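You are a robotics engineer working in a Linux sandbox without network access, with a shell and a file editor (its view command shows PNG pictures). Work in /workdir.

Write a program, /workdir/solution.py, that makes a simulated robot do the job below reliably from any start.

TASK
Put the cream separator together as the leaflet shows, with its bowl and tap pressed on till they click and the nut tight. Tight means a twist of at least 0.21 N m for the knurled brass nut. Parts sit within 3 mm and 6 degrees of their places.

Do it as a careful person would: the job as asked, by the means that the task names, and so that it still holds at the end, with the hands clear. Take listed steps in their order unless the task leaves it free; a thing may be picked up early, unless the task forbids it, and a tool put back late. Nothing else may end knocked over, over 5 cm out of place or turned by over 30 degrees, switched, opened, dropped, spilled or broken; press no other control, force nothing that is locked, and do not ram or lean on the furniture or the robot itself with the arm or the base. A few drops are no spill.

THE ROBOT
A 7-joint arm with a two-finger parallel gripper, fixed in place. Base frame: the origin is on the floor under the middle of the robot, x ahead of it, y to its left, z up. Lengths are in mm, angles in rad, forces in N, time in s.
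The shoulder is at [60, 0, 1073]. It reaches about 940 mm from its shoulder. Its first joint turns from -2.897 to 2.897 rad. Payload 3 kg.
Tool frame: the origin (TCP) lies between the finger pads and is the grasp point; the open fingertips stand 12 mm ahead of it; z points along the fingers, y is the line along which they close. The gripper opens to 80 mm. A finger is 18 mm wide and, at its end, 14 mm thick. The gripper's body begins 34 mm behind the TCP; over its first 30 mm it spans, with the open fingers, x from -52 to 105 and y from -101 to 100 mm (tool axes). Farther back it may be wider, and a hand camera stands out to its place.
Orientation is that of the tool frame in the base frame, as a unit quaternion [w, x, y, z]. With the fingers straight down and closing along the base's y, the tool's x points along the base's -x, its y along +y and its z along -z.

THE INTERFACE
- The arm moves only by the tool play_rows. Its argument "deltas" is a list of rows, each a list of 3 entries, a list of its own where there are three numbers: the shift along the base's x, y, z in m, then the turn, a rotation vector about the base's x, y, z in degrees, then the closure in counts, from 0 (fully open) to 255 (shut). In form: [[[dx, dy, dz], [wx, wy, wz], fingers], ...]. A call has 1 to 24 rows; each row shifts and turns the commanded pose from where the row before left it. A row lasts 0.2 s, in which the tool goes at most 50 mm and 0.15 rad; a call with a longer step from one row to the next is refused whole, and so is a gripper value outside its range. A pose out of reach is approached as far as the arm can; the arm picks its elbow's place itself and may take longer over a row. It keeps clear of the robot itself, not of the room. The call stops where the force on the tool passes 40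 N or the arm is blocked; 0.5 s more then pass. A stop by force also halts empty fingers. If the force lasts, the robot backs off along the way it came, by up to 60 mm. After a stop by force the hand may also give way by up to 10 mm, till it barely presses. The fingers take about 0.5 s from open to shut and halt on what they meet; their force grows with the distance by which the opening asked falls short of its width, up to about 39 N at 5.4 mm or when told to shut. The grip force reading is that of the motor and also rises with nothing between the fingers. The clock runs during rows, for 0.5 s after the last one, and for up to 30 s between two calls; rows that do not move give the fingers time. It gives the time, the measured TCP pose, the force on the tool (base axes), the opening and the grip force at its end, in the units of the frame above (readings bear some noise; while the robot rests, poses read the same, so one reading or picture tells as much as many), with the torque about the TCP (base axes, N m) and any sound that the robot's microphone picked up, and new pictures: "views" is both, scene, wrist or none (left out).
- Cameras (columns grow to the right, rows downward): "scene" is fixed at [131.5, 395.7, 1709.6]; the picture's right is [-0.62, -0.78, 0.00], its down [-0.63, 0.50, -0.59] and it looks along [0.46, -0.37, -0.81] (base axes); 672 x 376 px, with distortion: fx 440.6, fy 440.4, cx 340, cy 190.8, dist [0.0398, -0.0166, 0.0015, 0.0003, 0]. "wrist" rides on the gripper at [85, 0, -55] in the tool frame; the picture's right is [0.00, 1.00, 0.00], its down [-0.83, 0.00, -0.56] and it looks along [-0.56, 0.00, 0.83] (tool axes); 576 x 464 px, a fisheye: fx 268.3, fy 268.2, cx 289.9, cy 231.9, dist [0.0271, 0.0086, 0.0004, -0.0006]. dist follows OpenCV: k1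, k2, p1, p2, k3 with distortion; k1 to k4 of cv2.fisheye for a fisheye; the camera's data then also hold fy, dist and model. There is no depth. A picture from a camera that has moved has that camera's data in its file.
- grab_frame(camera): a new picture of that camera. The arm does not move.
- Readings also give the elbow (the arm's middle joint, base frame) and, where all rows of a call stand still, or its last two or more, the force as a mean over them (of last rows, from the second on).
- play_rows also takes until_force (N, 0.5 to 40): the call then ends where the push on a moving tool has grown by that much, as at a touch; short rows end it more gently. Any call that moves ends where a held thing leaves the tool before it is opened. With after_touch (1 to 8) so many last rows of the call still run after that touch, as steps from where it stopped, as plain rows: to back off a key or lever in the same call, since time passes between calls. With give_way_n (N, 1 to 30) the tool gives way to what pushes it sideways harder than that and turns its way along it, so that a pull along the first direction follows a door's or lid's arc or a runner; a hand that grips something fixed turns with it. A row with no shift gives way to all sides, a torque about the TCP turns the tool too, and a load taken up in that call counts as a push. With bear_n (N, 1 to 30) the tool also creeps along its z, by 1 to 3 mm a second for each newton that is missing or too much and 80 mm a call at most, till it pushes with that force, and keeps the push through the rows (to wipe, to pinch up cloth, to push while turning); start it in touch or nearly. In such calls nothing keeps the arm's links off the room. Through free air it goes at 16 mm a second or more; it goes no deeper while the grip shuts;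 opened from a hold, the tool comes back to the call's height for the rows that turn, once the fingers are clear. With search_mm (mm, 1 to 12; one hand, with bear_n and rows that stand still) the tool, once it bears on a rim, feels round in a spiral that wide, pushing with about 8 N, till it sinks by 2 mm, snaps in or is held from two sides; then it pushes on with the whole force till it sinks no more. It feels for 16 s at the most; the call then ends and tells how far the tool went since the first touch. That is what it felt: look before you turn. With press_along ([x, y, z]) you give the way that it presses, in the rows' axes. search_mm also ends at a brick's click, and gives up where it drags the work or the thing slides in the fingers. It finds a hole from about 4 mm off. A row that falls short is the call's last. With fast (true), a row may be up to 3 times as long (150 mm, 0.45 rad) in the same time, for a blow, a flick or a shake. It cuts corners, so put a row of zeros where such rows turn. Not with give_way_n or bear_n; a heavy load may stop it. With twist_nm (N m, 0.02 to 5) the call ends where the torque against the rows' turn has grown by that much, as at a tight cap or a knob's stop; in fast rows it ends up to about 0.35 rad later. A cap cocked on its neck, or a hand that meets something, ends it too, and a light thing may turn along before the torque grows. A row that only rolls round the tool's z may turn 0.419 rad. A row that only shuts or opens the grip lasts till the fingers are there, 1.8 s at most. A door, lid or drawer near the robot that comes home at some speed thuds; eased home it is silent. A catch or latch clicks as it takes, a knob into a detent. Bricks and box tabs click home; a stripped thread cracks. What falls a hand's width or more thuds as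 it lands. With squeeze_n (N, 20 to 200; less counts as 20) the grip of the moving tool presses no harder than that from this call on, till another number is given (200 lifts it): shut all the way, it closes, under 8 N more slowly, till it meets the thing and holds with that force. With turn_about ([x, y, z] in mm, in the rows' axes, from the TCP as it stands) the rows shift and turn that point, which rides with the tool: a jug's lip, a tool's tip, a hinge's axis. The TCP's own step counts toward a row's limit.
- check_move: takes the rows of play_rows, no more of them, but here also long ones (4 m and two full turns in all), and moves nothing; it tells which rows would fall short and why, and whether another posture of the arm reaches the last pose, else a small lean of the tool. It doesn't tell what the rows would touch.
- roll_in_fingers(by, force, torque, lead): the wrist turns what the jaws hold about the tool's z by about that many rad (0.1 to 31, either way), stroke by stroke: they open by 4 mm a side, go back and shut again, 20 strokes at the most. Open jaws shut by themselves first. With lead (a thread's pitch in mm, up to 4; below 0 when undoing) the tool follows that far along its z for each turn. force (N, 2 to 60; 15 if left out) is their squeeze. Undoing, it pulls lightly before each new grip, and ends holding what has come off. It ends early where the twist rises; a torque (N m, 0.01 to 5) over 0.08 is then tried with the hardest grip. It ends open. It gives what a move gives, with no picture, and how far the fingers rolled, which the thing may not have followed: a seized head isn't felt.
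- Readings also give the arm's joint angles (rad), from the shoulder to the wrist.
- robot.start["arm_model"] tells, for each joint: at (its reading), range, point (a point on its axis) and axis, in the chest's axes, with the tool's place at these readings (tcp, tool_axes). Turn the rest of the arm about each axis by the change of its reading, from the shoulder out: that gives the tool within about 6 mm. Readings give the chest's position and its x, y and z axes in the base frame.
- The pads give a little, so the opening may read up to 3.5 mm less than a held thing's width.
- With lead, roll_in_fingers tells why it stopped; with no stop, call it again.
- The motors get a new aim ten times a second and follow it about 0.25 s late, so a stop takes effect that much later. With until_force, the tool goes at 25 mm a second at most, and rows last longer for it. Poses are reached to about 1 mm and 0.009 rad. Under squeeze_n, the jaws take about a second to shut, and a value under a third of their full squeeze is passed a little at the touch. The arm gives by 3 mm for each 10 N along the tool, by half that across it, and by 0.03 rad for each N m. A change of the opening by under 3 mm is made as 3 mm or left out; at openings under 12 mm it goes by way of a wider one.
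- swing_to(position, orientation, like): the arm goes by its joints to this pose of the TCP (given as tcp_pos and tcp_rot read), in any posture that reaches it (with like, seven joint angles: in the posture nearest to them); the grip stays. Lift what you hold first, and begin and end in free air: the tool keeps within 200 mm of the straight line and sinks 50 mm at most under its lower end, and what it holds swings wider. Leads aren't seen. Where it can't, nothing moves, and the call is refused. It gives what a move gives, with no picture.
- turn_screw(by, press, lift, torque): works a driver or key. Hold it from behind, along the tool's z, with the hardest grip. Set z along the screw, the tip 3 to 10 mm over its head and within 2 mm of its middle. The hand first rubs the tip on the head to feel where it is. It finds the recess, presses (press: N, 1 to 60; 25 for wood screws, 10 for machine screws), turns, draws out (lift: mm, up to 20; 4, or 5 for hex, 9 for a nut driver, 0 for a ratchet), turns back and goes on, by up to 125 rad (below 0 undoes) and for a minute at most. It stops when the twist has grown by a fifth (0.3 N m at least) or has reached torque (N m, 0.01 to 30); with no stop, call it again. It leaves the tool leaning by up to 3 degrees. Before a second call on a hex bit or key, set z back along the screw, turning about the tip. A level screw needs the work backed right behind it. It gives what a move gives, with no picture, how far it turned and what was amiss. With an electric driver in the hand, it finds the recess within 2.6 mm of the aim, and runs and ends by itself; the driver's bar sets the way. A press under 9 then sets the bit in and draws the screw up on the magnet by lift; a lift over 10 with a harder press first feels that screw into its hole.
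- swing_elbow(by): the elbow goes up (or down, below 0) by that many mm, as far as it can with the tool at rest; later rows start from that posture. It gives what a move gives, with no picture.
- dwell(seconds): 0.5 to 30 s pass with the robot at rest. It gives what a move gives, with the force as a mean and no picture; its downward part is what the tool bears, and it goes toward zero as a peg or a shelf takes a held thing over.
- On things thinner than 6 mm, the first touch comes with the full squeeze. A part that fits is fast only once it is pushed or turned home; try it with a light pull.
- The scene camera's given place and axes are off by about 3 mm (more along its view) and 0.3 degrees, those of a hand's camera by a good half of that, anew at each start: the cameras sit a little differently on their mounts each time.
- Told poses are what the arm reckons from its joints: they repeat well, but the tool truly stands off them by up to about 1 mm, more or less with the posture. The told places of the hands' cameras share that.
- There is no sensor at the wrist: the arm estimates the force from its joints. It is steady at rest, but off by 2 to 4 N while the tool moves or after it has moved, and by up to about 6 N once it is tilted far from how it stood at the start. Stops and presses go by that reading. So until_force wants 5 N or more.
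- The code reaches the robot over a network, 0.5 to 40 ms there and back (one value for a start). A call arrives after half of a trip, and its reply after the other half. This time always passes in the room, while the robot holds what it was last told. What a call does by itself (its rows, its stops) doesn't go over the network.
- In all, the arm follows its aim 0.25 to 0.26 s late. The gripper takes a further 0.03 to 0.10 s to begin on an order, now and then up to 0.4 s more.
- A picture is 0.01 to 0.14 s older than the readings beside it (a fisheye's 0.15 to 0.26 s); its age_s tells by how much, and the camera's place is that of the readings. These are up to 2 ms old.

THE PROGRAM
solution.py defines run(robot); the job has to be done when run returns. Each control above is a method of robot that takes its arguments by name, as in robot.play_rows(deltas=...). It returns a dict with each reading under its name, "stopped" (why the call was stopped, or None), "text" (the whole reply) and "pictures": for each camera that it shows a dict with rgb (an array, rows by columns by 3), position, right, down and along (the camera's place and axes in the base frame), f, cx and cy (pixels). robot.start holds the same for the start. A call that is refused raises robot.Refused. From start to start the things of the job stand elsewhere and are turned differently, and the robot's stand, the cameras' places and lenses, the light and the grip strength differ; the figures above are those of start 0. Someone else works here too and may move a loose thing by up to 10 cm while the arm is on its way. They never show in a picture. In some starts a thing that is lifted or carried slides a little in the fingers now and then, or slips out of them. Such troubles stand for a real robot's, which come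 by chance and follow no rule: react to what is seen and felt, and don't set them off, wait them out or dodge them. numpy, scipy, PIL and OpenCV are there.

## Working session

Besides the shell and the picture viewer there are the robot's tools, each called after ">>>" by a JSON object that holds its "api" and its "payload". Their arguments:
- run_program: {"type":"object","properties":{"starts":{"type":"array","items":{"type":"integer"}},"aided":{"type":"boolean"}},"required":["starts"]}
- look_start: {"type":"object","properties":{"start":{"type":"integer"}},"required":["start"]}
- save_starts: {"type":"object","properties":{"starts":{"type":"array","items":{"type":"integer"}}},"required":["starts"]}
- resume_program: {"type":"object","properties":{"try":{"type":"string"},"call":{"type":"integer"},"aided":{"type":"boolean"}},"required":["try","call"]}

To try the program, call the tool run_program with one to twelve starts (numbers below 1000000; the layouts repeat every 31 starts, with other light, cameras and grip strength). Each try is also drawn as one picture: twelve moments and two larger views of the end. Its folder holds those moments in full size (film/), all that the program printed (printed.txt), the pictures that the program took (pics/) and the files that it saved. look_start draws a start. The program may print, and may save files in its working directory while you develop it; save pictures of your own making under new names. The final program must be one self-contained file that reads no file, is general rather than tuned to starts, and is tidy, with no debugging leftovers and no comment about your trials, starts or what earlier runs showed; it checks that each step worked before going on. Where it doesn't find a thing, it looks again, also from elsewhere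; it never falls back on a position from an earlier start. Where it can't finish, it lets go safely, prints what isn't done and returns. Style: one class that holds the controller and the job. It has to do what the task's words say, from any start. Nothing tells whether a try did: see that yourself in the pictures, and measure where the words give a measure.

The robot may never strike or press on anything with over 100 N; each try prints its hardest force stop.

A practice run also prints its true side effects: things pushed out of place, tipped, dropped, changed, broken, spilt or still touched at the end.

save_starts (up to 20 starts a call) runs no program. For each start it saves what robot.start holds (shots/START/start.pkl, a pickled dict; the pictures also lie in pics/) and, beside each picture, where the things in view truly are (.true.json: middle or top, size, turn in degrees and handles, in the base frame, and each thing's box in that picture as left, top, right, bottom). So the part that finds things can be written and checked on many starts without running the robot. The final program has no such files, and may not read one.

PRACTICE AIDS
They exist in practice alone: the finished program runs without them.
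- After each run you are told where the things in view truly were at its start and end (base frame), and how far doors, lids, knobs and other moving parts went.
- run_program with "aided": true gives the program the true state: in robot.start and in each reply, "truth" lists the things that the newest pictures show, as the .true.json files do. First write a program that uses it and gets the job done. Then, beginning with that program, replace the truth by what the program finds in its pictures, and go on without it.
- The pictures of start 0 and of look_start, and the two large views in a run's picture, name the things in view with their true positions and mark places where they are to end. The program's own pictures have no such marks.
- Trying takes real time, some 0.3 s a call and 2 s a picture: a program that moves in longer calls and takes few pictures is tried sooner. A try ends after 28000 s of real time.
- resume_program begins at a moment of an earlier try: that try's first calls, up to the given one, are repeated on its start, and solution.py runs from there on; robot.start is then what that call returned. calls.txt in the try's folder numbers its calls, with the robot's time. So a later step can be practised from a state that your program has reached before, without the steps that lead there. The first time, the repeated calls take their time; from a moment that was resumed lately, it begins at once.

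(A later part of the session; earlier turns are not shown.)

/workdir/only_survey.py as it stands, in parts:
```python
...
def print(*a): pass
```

>>> {"api": "run_program", "payload": {"starts": [50005,50008,50010,50013,50015,50017,50020,50022,50023,50025,50029,50032]}}

```text
start 50005: the program ran to its end; ended at 656 s after 327 calls; force stops 0; side effects: none; picture: runs/032_start50005/film.png
truly, at the start (base frame, mm): white cone disc middle [165.0, 458.0, 779.0], turned -55.0 degrees; white cone disc middle [218.0, 383.0, 779.0], turned -55.0 degrees; white cone disc middle [272.0, 308.0, 779.0], turned -55.0 degrees; white cone disc middle [240.0, 511.0, 779.0], turned -55.0 degrees; white cone disc middle [293.0, 436.0, 779.0], turned -55.0 degrees; red top disc middle [347.0, 361.0, 784.0], turned -55.0 degrees; separator bowl hood middle [564.0, 456.0, 769.0], turned 120.0 degrees; blue skim milk spout middle [551.0, 78.0, 753.0], turned 135.0 degrees; yellow cream spout middle [650.0, -65.0, 753.0], turned -135.0 degrees; white float chamber middle [405.0, 190.0, 763.0], turned 109.0 degrees; orange float middle [705.0, 321.0, 751.0], turned 117.0 degrees; separator milk tank middle [822.0, 35.0, 785.0], turned 130.0 degrees; separator bowl base middle [494.0, 615.0, 777.0], turned -154.0 degrees; knurled brass nut middle [446.0, 347.0, 746.0], turned 153.0 degrees; black milk tap middle [285.0, 634.0, 794.0], turned -72.0 degrees; disc holder middle [256.0, 410.0, 768.0], turned -55.0 degrees
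truly, at the end (base frame, mm): blue skim milk spout middle [522.0, 274.0, 875.0], turned -99.0 degrees; yellow cream spout middle [559.0, 234.0, 895.0], turned 11.0 degrees; white float chamber middle [552.0, 268.0, 925.0], turned 90.0 degrees; separator milk tank middle [552.0, 269.0, 987.0], turned 149.0 degrees; black milk tap middle [552.0, 269.0, 1006.0], turned -123.0 degrees; cream separator crank middle [631.0, 348.0, 777.0], turned to 0.0 degrees (shut 0.0, open 360.0)
truly, parts that move: cream separator crank turns from 0 (shut) to 360 (open) degrees: 0 at the start, 0 to 0 on the way, 0 at the end
The separator is together.

start 50008: the program ran to its end; ended at 703 s after 345 calls; force stops 0; side effects: none; picture: runs/032_start50008/film.png
truly, at the start (base frame, mm): white cone disc middle [54.0, 587.0, 779.0], turned -31.0 degrees; white cone disc middle [133.0, 540.0, 779.0], turned -31.0 degrees; white cone disc middle [212.0, 493.0, 779.0], turned -31.0 degrees; white cone disc middle [100.0, 666.0, 779.0], turned -31.0 degrees; white cone disc middle [180.0, 619.0, 779.0], turned -31.0 degrees; red top disc middle [259.0, 572.0, 784.0], turned -31.0 degrees; separator bowl hood middle [622.0, 454.0, 769.0], turned 135.0 degrees; blue skim milk spout middle [422.0, 193.0, 753.0], turned 8.0 degrees; yellow cream spout middle [666.0, 32.0, 753.0], turned -149.0 degrees; white float chamber middle [253.0, 337.0, 763.0], turned 118.0 degrees; orange float middle [610.0, 327.0, 751.0], turned -120.0 degrees; separator milk tank middle [774.0, 214.0, 785.0], turned -51.0 degrees; separator bowl base middle [165.0, 829.0, 777.0], turned -70.0 degrees; knurled brass nut middle [508.0, 552.0, 746.0], turned 148.0 degrees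; black milk tap middle [337.0, 665.0, 794.0], turned -13.0 degrees; disc holder middle [156.0, 580.0, 768.0], turned -31.0 degrees
truly, at the end (base frame, mm): blue skim milk spout middle [453.0, 416.0, 875.0], turned -100.0 degrees; yellow cream spout middle [488.0, 374.0, 895.0], turned 10.0 degrees; white float chamber middle [481.0, 411.0, 925.0], turned 78.0 degrees; separator milk tank middle [480.0, 410.0, 987.0], turned -23.0 degrees; black milk tap middle [480.0, 410.0, 1006.0], turned -33.0 degrees; cream separator crank middle [560.0, 489.0, 777.0], turned to 0.0 degrees (shut 0.0, open 360.0); cream separator leaflet middle [648.0, 664.0, 873.0], turned -50.0 degrees
truly, parts that move: cream separator crank turns from 0 (shut) to 360 (open) degrees: 0 at the start, 0 to 0 on the way, 0 at the end
Trying again, as the hood isn't where it was.
The separator is together.

start 50010: the program ran to its end; ended at 727 s after 353 calls; force stops 0; side effects: none; picture: runs/032_start50010/film.png
truly, at the start (base frame, mm): white cone disc middle [148.0, 591.0, 779.0], turned -42.0 degrees; white cone disc middle [217.0, 530.0, 779.0], turned -42.0 degrees; white cone disc middle [285.0, 469.0, 779.0], turned -42.0 degrees; white cone disc middle [209.0, 660.0, 779.0], turned -42.0 degrees; white cone disc middle [278.0, 598.0, 779.0], turned -42.0 degrees; red top disc middle [346.0, 537.0, 784.0], turned -42.0 degrees; separator bowl hood middle [528.0, 581.0, 769.0], turned 74.0 degrees; blue skim milk spout middle [566.0, 242.0, 753.0], turned 129.0 degrees; yellow cream spout middle [752.0, 58.0, 753.0], turned -125.0 degrees; white float chamber middle [401.0, 402.0, 763.0], turned 60.0 degrees; orange float middle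 [713.0, 405.0, 751.0], turned 71.0 degrees; separator milk tank middle [837.0, 242.0, 785.0], turned -44.0 degrees; separator bowl base middle [540.0, 755.0, 777.0], turned 56.0 degrees; knurled brass nut middle [390.0, 657.0, 746.0], turned 29.0 degrees; black milk tap middle [432.0, 707.0, 794.0], turned -31.0 degrees
truly, at the end (base frame, mm): blue skim milk spout middle [557.0, 451.0, 875.0], turned -99.0 degrees; yellow cream spout middle [594.0, 409.0, 895.0], turned 12.0 degrees; white float chamber middle [587.0, 446.0, 925.0], turned 50.0 degrees; separator milk tank middle [586.0, 445.0, 987.0], turned -45.0 degrees; black milk tap middle [586.0, 445.0, 1006.0], turned -61.0 degrees; cream separator crank middle [666.0, 525.0, 777.0], turned to 0.0 degrees (shut 0.0, open 360.0)
truly, parts that move: cream separator crank turns from 0 (shut) to 360 (open) degrees: 0 at the start, 0 to 0 on the way, 0 at the end
The separator is together.

start 50013: the program ran to its end; ended at 645 s after 318 calls; force stops 0; side effects: none; picture: runs/032_start50013/film.png
truly, at the start (base frame, mm): white cone disc middle [248.0, 458.0, 779.0], turned -64.0 degrees; white cone disc middle [289.0, 375.0, 779.0], turned -64.0 degrees; white cone disc middle [329.0, 293.0, 779.0], turned -64.0 degrees; white cone disc middle [330.0, 498.0, 779.0], turned -64.0 degrees; white cone disc middle [371.0, 416.0, 779.0], turned -64.0 degrees; red top disc middle [412.0, 333.0, 784.0], turned -64.0 degrees; separator bowl hood middle [759.0, 332.0, 769.0], turned -109.0 degrees; blue skim milk spout middle [645.0, 80.0, 753.0], turned 108.0 degrees; yellow cream spout middle [782.0, -91.0, 753.0], turned -137.0 degrees; white float chamber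 middle [461.0, 181.0, 763.0], turned -121.0 degrees; orange float middle [793.0, 222.0, 751.0], turned -146.0 degrees; separator milk tank middle [936.0, 42.0, 785.0], turned -54.0 degrees; separator bowl base middle [552.0, 498.0, 777.0], turned -7.0 degrees; knurled brass nut middle [433.0, 687.0, 746.0], turned 40.0 degrees; black milk tap middle [383.0, 597.0, 794.0], turned -46.0 degrees; disc holder middle [330.0, 395.0, 768.0], turned -64.0 degrees
truly, at the end (base frame, mm): blue skim milk spout middle [593.0, 274.0, 875.0], turned -98.0 degrees; yellow cream spout middle [630.0, 233.0, 895.0], turned 11.0 degrees; white float chamber middle [623.0, 269.0, 925.0], turned -162.0 degrees; separator milk tank middle [622.0, 269.0, 987.0], turned -64.0 degrees; black milk tap middle [622.0, 269.0, 1006.0], turned -85.0 degrees; cream separator crank middle [701.0, 348.0, 777.0], turned to 0.0 degrees (shut 0.0, open 360.0)
truly, parts that move: cream separator crank turns from 0 (shut) to 360 (open) degrees: 0 at the start, 0 to 0 on the way, 0 at the end
The separator is together.

start 50015: the program ran to its end; ended at 716 s after 348 calls; force stops 0; side effects: none; picture: runs/032_start50015/film.png
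truly, at the start (base frame, mm): white cone disc middle [5.0, 619.0, 779.0], turned -50.0 degrees; white cone disc middle [64.0, 548.0, 779.0], turned -50.0 degrees; white cone disc middle [122.0, 478.0, 779.0], turned -50.0 degrees; white cone disc middle [76.0, 678.0, 779.0], turned -50.0 degrees; white cone disc middle [135.0, 607.0, 779.0], turned -50.0 degrees; red top disc middle [193.0, 536.0, 784.0], turned -50.0 degrees; separator bowl hood middle [253.0, 655.0, 769.0], turned -148.0 degrees; blue skim milk spout middle [447.0, 301.0, 753.0], turned 111.0 degrees; yellow cream spout middle [554.0, 87.0, 753.0], turned -144.0 degrees; white float chamber middle [275.0, 415.0, 763.0], turned 130.0 degrees; orange float middle [562.0, 453.0, 751.0], turned 34.0 degrees; separator milk tank middle [715.0, 218.0, 785.0], turned -124.0 degrees; separator bowl base middle [343.0, 740.0, 777.0], turned 48.0 degrees; knurled brass nut middle [-81.0, 664.0, 746.0], turned -46.0 degrees; black milk tap middle [177.0, 820.0, 794.0], turned -42.0 degrees; disc holder middle [99.0, 578.0, 768.0], turned -50.0 degrees
truly, at the end (base frame, mm): blue skim milk spout middle [379.0, 486.0, 875.0], turned -99.0 degrees; yellow cream spout middle [417.0, 445.0, 895.0], turned 12.0 degrees; white float chamber middle [410.0, 481.0, 925.0], turned 151.0 degrees; separator milk tank middle [410.0, 481.0, 987.0], turned -74.0 degrees; black milk tap middle [410.0, 481.0, 1006.0], turned -62.0 degrees; cream separator crank middle [489.0, 560.0, 777.0], turned to 0.0 degrees (shut 0.0, open 360.0)
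truly, parts that move: cream separator crank turns from 0 (shut) to 360 (open) degrees: 0 at the start, 0 to 0 on the way, 0 at the end
The separator is together.

start 50017: the program ran to its end; ended at 747 s after 355 calls; force stops 0; side effects: none; picture: runs/032_start50017/film.png
truly, at the start (base frame, mm): white cone disc middle [268.0, 579.0, 779.0], turned -87.0 degrees; white cone disc middle [273.0, 487.0, 779.0], turned -87.0 degrees; white cone disc middle [278.0, 395.0, 779.0], turned -87.0 degrees; white cone disc middle [360.0, 584.0, 779.0], turned -87.0 degrees; white cone disc middle [365.0, 493.0, 779.0], turned -87.0 degrees; red top disc middle [370.0, 401.0, 784.0], turned -87.0 degrees; separator bowl hood middle [645.0, 251.0, 769.0], turned 160.0 degrees; blue skim milk spout middle [336.0, 48.0, 753.0], turned 92.0 degrees; yellow cream spout middle [296.0, -148.0, 753.0], turned 176.0 degrees; white float chamber middle [283.0, 275.0, 763.0], turned -87.0 degrees; orange float middle [592.0, 107.0, 751.0], turned -147.0 degrees; separator milk tank middle [516.0, -170.0, 785.0], turned -111.0 degrees; separator bowl base middle [595.0, 402.0, 777.0], turned -1.0 degrees; knurled brass nut middle [641.0, 480.0, 746.0], turned -111.0 degrees; black milk tap middle [581.0, 592.0, 794.0], turned -123.0 degrees; cream separator crank middle [592.0, 200.0, 777.0], turned to 0.0 degrees (shut 0.0, open 360.0)
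truly, at the end (base frame, mm): blue skim milk spout middle [463.0, 224.0, 875.0], turned -144.0 degrees; yellow cream spout middle [459.0, 169.0, 895.0], turned -34.0 degrees; white float chamber middle [480.0, 200.0, 925.0], turned 113.0 degrees; separator milk tank middle [478.0, 199.0, 987.0], turned -70.0 degrees; black milk tap middle [478.0, 199.0, 1006.0], turned -153.0 degrees; cream separator crank middle [592.0, 200.0, 777.0], turned to 0.0 degrees (shut 0.0, open 360.0)
truly, parts that move: cream separator crank turns from 0 (shut) to 360 (open) degrees: 0 at the start, 0 to 0 on the way, 0 at the end
Trying again, as the tank isn't where it was.
The separator is together.

start 50020: the program ran to its end; ended at 710 s after 359 calls; force stops 0; side effects: none; picture: runs/032_start50020/film.png
truly, at the start (base frame, mm): white cone disc middle [506.0, 203.0, 779.0], turned -99.0 degrees; white cone disc middle [492.0, 112.0, 779.0], turned -99.0 degrees; white cone disc middle [478.0, 21.0, 779.0], turned -99.0 degrees; white cone disc middle [597.0, 189.0, 779.0], turned -99.0 degrees; white cone disc middle [583.0, 98.0, 779.0], turned -99.0 degrees; red top disc middle [569.0, 7.0, 784.0], turned -99.0 degrees; separator bowl hood middle [833.0, -148.0, 769.0], turned 107.0 degrees; blue skim milk spout middle [509.0, -339.0, 753.0], turned 125.0 degrees; yellow cream spout middle [510.0, -554.0, 753.0], turned -177.0 degrees; white float chamber middle [525.0, -129.0, 763.0], turned 160.0 degrees; orange float middle [825.0, -356.0, 751.0], turned -52.0 degrees; separator milk tank middle [696.0, -558.0, 785.0], turned -94.0 degrees; separator bowl base middle [723.0, -44.0, 777.0], turned 2.0 degrees; knurled brass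 nut middle [838.0, 75.0, 746.0], turned -1.0 degrees; black milk tap middle [803.0, 156.0, 794.0], turned -117.0 degrees; disc holder middle [537.0, 105.0, 768.0], turned -99.0 degrees
truly, at the end (base frame, mm): blue skim milk spout middle [662.0, -176.0, 875.0], turned -144.0 degrees; yellow cream spout middle [658.0, -231.0, 895.0], turned -34.0 degrees; white float chamber middle [681.0, -201.0, 925.0], turned 147.0 degrees; separator milk tank middle [679.0, -199.0, 987.0], turned -82.0 degrees; black milk tap middle [679.0, -199.0, 1006.0], turned -157.0 degrees; cream separator crank middle [792.0, -200.0, 777.0], turned to 0.0 degrees (shut 0.0, open 360.0)
truly, parts that move: cream separator crank turns from 0 (shut) to 360 (open) degrees: 0 at the start, 0 to 0 on the way, 0 at the end
The separator is together.

start 50022: the program ran to its end; ended at 746 s after 348 calls; force stops 0; side effects: none; picture: runs/032_start50022/film.png
truly, at the start (base frame, mm): white cone disc middle [268.0, 686.0, 779.0], turned -86.0 degrees; white cone disc middle [274.0, 594.0, 779.0], turned -86.0 degrees; white cone disc middle [281.0, 502.0, 779.0], turned -86.0 degrees; white cone disc middle [360.0, 692.0, 779.0], turned -86.0 degrees; white cone disc middle [366.0, 600.0, 779.0], turned -86.0 degrees; red top disc middle [372.0, 509.0, 784.0], turned -86.0 degrees; separator bowl hood middle [592.0, 561.0, 769.0], turned 3.0 degrees; blue skim milk spout middle [342.0, 145.0, 753.0], turned 89.0 degrees; yellow cream spout middle [323.0, -42.0, 753.0], turned 177.0 degrees; white float chamber middle [321.0, 361.0, 763.0], turned 68.0 degrees; orange float middle [481.0, 96.0, 751.0], turned 93.0 degrees; separator milk tank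 middle [509.0, -70.0, 785.0], turned -93.0 degrees; separator bowl base middle [622.0, 229.0, 777.0], turned -121.0 degrees; knurled brass nut middle [439.0, 781.0, 746.0], turned -20.0 degrees; black milk tap middle [557.0, 748.0, 794.0], turned -98.0 degrees; cream separator crank middle [592.0, 300.0, 777.0], turned to 0.0 degrees (shut 0.0, open 360.0)
truly, at the end (base frame, mm): blue skim milk spout middle [463.0, 324.0, 875.0], turned -145.0 degrees; yellow cream spout middle [458.0, 269.0, 895.0], turned -35.0 degrees; white float chamber middle [480.0, 301.0, 925.0], turned 97.0 degrees; separator milk tank middle [479.0, 300.0, 987.0], turned -33.0 degrees; black milk tap middle [479.0, 300.0, 1006.0], turned 112.0 degrees; cream separator crank middle [592.0, 300.0, 777.0], turned to 0.0 degrees (shut 0.0, open 360.0)
truly, parts that move: cream separator crank turns from 0 (shut) to 360 (open) degrees: 0 at the start, 0 to 0 on the way, 0 at the end
The separator is together.

start 50023: the program ran to its end; ended at 733 s after 360 calls; force stops 0; side effects: none; picture: runs/032_start50023/film.png
truly, at the start (base frame, mm): white cone disc middle [218.0, 549.0, 779.0], turned -47.0 degrees; white cone disc middle [280.0, 482.0, 779.0], turned -47.0 degrees; white cone disc middle [343.0, 414.0, 779.0], turned -47.0 degrees; white cone disc middle [286.0, 612.0, 779.0], turned -47.0 degrees; white cone disc middle [348.0, 544.0, 779.0], turned -47.0 degrees; red top disc middle [410.0, 477.0, 784.0], turned -47.0 degrees; separator bowl hood middle [535.0, 584.0, 769.0], turned 102.0 degrees; blue skim milk spout middle [612.0, 226.0, 753.0], turned -68.0 degrees; yellow cream spout middle [760.0, 32.0, 753.0], turned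 -131.0 degrees; white float chamber middle [441.0, 325.0, 763.0], turned 150.0 degrees; orange float middle [706.0, 537.0, 751.0], turned 147.0 degrees; separator milk tank middle [914.0, 179.0, 785.0], turned 23.0 degrees; separator bowl base middle [505.0, 768.0, 777.0], turned 143.0 degrees; knurled brass nut middle [601.0, 647.0, 746.0], turned 68.0 degrees; black milk tap middle [455.0, 668.0, 794.0], turned -78.0 degrees; disc holder middle [314.0, 513.0, 768.0], turned -47.0 degrees
truly, at the end (base frame, mm): blue skim milk spout middle [594.0, 415.0, 875.0], turned -100.0 degrees; yellow cream spout middle [629.0, 374.0, 895.0], turned 9.0 degrees; white float chamber middle [622.0, 410.0, 925.0], turned 150.0 degrees; separator milk tank middle [622.0, 410.0, 987.0], turned 2.0 degrees; black milk tap middle [622.0, 410.0, 1006.0], turned -108.0 degrees; cream separator crank middle [702.0, 489.0, 777.0], turned to 0.0 degrees (shut 0.0, open 360.0)
truly, parts that move: cream separator crank turns from 0 (shut) to 360 (open) degrees: 0 at the start, 0 to 0 on the way, 0 at the end
The separator is together.

start 50025: the program ran to its end; ended at 643 s after 315 calls; force stops 0; side effects: none; picture: runs/032_start50025/film.png
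truly, at the start (base frame, mm): white cone disc middle [37.0, 628.0, 779.0], turned -37.0 degrees; white cone disc middle [111.0, 573.0, 779.0], turned -37.0 degrees; white cone disc middle [185.0, 518.0, 779.0], turned -37.0 degrees; white cone disc middle [92.0, 701.0, 779.0], turned -37.0 degrees; white cone disc middle [166.0, 646.0, 779.0], turned -37.0 degrees; red top disc middle [240.0, 591.0, 784.0], turned -37.0 degrees; separator bowl hood middle [317.0, 711.0, 769.0], turned 130.0 degrees; blue skim milk spout middle [409.0, 301.0, 753.0], turned 129.0 degrees; yellow cream spout middle [532.0, 109.0, 753.0], turned -133.0 degrees; white float chamber middle [247.0, 395.0, 763.0], turned 145.0 degrees; orange float middle [594.0, 490.0, 751.0], turned -180.0 degrees; separator milk tank middle [724.0, 211.0, 785.0], turned -59.0 degrees; separator bowl base middle [467.0, 617.0, 777.0], turned -115.0 degrees; knurled brass nut middle [62.0, 494.0, 746.0], turned 58.0 degrees; black milk tap middle [186.0, 822.0, 794.0], turned -64.0 degrees; disc holder middle [139.0, 609.0, 768.0], turned -37.0 degrees
truly, at the end (base frame, mm): blue skim milk spout middle [380.0, 486.0, 875.0], turned -99.0 degrees; yellow cream spout middle [418.0, 445.0, 895.0], turned 12.0 degrees; white float chamber middle [410.0, 480.0, 925.0], turned 134.0 degrees; separator milk tank middle [409.0, 480.0, 987.0], turned -30.0 degrees; black milk tap middle [409.0, 480.0, 1006.0], turned -84.0 degrees; cream separator crank middle [489.0, 560.0, 777.0], turned to 0.0 degrees (shut 0.0, open 360.0)
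truly, parts that move: cream separator crank turns from 0 (shut) to 360 (open) degrees: 0 at the start, 0 to 0 on the way, 0 at the end
The separator is together.

start 50029: the program ran to its end; ended at 695 s after 341 calls; force stops 0; side effects: none; picture: runs/032_start50029/film.png
truly, at the start (base frame, mm): white cone disc middle [434.0, 500.0, 779.0], turned -79.0 degrees; white cone disc middle [452.0, 409.0, 779.0], turned -79.0 degrees; white cone disc middle [469.0, 319.0, 779.0], turned -79.0 degrees; white cone disc middle [524.0, 517.0, 779.0], turned -79.0 degrees; white cone disc middle [542.0, 427.0, 779.0], turned -79.0 degrees; red top disc middle [560.0, 337.0, 784.0], turned -79.0 degrees; separator bowl hood middle [723.0, 41.0, 769.0], turned 148.0 degrees; blue skim milk spout middle [426.0, -89.0, 753.0], turned -177.0 degrees; yellow cream spout middle [439.0, -314.0, 753.0], turned -178.0 degrees; white float chamber middle [429.0, 176.0, 763.0], turned -111.0 degrees; orange float middle [607.0, -41.0, 751.0], turned 134.0 degrees; separator milk tank middle [649.0, -237.0, 785.0], turned 1.0 degrees; separator bowl base middle [681.0, 426.0, 777.0], turned 72.0 degrees; knurled brass nut middle [696.0, 265.0, 746.0], turned 54.0 degrees; black milk tap middle [709.0, 550.0, 794.0], turned -114.0 degrees; cream separator crank middle [692.0, 100.0, 777.0], turned to 0.0 degrees (shut 0.0, open 360.0)
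truly, at the end (base frame, mm): blue skim milk spout middle [563.0, 125.0, 875.0], turned -145.0 degrees; yellow cream spout middle [559.0, 71.0, 895.0], turned -35.0 degrees; white float chamber middle [580.0, 100.0, 925.0], turned -111.0 degrees; separator milk tank middle [579.0, 100.0, 987.0], turned 28.0 degrees; black milk tap middle [579.0, 100.0, 1006.0], turned -134.0 degrees; cream separator crank middle [692.0, 100.0, 777.0], turned to 0.0 degrees (shut 0.0, open 360.0)
truly, parts that move: cream separator crank turns from 0 (shut) to 360 (open) degrees: 0 at the start, 0 to 0 on the way, 0 at the end
Trying again, as the base isn't where it was.
The separator is together.

start 50032: the program ran to its end; ended at 702 s after 347 calls; force stops 0; side effects: none; picture: runs/032_start50032/film.png
truly, at the start (base frame, mm): white cone disc middle [1.0, 626.0, 779.0], turned -45.0 degrees; white cone disc middle [66.0, 561.0, 779.0], turned -45.0 degrees; white cone disc middle [132.0, 496.0, 779.0], turned -45.0 degrees; white cone disc middle [66.0, 692.0, 779.0], turned -45.0 degrees; white cone disc middle [132.0, 626.0, 779.0], turned -45.0 degrees; red top disc middle [197.0, 561.0, 784.0], turned -45.0 degrees; separator bowl hood middle [457.0, 608.0, 769.0], turned 105.0 degrees; blue skim milk spout middle [396.0, 304.0, 753.0], turned -59.0 degrees; yellow cream spout middle [523.0, 128.0, 753.0], turned -135.0 degrees; white float chamber middle [272.0, 437.0, 763.0], turned 177.0 degrees; orange float middle [554.0, 453.0, 751.0], turned -73.0 degrees; separator milk tank middle [758.0, 170.0, 785.0], turned -124.0 degrees; separator bowl base middle [322.0, 655.0, 777.0], turned 71.0 degrees; knurled brass nut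 middle [91.0, 443.0, 746.0], turned -133.0 degrees; black milk tap middle [210.0, 715.0, 794.0], turned -30.0 degrees; disc holder middle [99.0, 594.0, 768.0], turned -45.0 degrees
truly, at the end (base frame, mm): blue skim milk spout middle [382.0, 487.0, 875.0], turned -100.0 degrees; yellow cream spout middle [417.0, 445.0, 895.0], turned 10.0 degrees; white float chamber middle [410.0, 480.0, 925.0], turned -162.0 degrees; separator milk tank middle [410.0, 480.0, 987.0], turned -75.0 degrees; black milk tap middle [410.0, 480.0, 1006.0], turned -60.0 degrees; cream separator crank middle [489.0, 560.0, 777.0], turned to 0.0 degrees (shut 0.0, open 360.0)
truly, parts that move: cream separator crank turns from 0 (shut) to 360 (open) degrees: 0 at the start, 0 to 0 on the way, 0 at the end
The separator is together.
```

```bash
cd /workdir && cmp solution.py runs/032_start50005/solution.py && echo same && python3 - <<'E'
from PIL import Image, ImageDraw
import glob, numpy as np
W=Image.new('RGB',(1280,720))
for i,r in enumerate(sorted(glob.glob('runs/032_*'))):
    im=Image.open(r+'/film.png').convert('RGB').crop((640,600,1280,1000)).crop((60,0,580,400)).resize((320,240));ImageDraw.Draw(im).text((4,4),r[-5:],fill=(255,255,0))
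    W.paste(im,(320*(i%4),240*(i//4)))
W.save('tmp/a.png')
# crank, stand yaw, chamber, tank/tap, blue turn, yellow turn (true end values as reported)
T=[((631,348),45,(552,268),(552,269),-99,11),((560,489),45,(481,411),(480,410),-100,10),((666,525),45,(587,446),(586,445),-99,12),
((701,348),45,(623,269),(622,269),-98,11),((489,560),45,(410,481),(410,481),-99,12),((592,200),0,(480,200),(478,199),-144,-34),
((792,-200),0,(681,-201),(679,-199),-144,-34),((592,300),0,(480,301),(479,300),-145,-35),((702,489),45,(622,410),(622,410),-100,9),
((489,560),45,(410,480),(409,480),-99,12),((692,100),0,(580,100),(579,100),-145,-35),((489,560),45,(410,480),(410,480),-100,10)]
o=[]
for c,y,ch,t,b,ye in T:
    a=np.array(c)-112*np.array([np.cos(np.radians(y)),np.sin(np.radians(y))])
    o.append((np.linalg.norm(ch-a),np.linalg.norm(t-a),abs(b-(y-145)),abs(ye-(y-35))))
print('worst chamber, tank (mm), blue, yellow (deg):',np.max(o,0).round(1))
E
```

```text
same
worst chamber, tank (mm), blue, yellow (deg): [1.4 2.2 2.  2. ]
```

View /workdir/tmp/a.png

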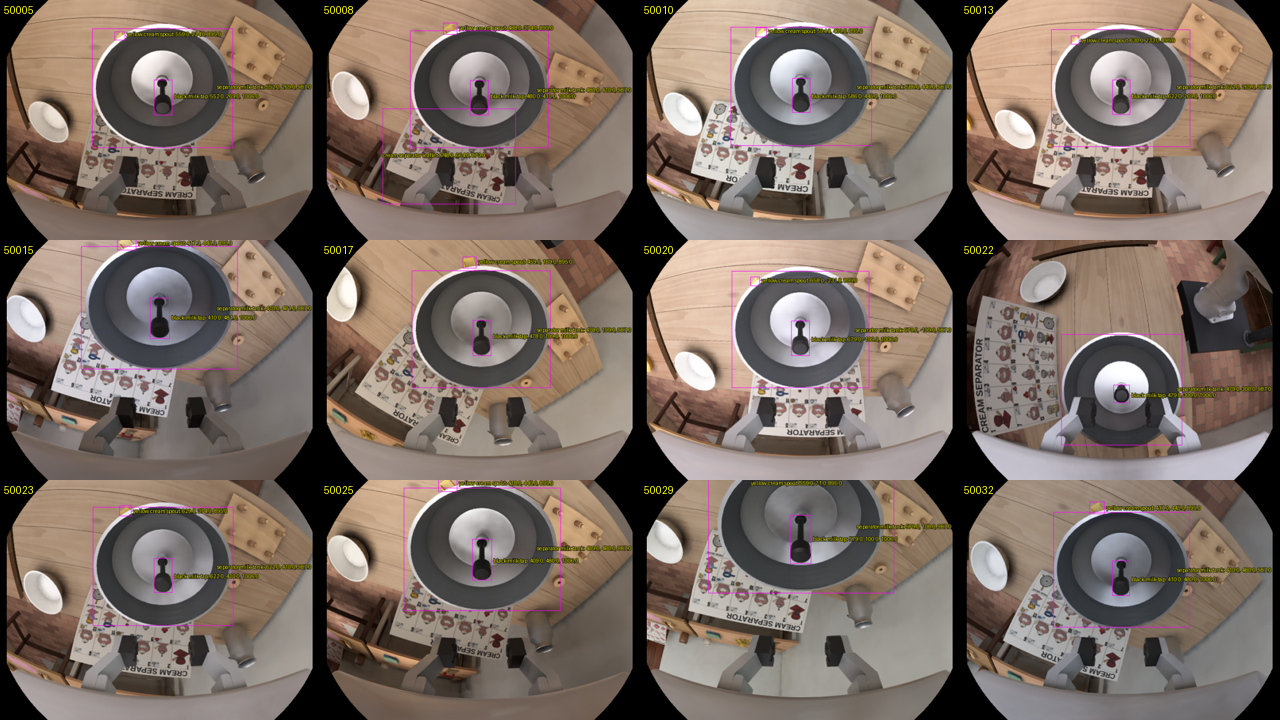

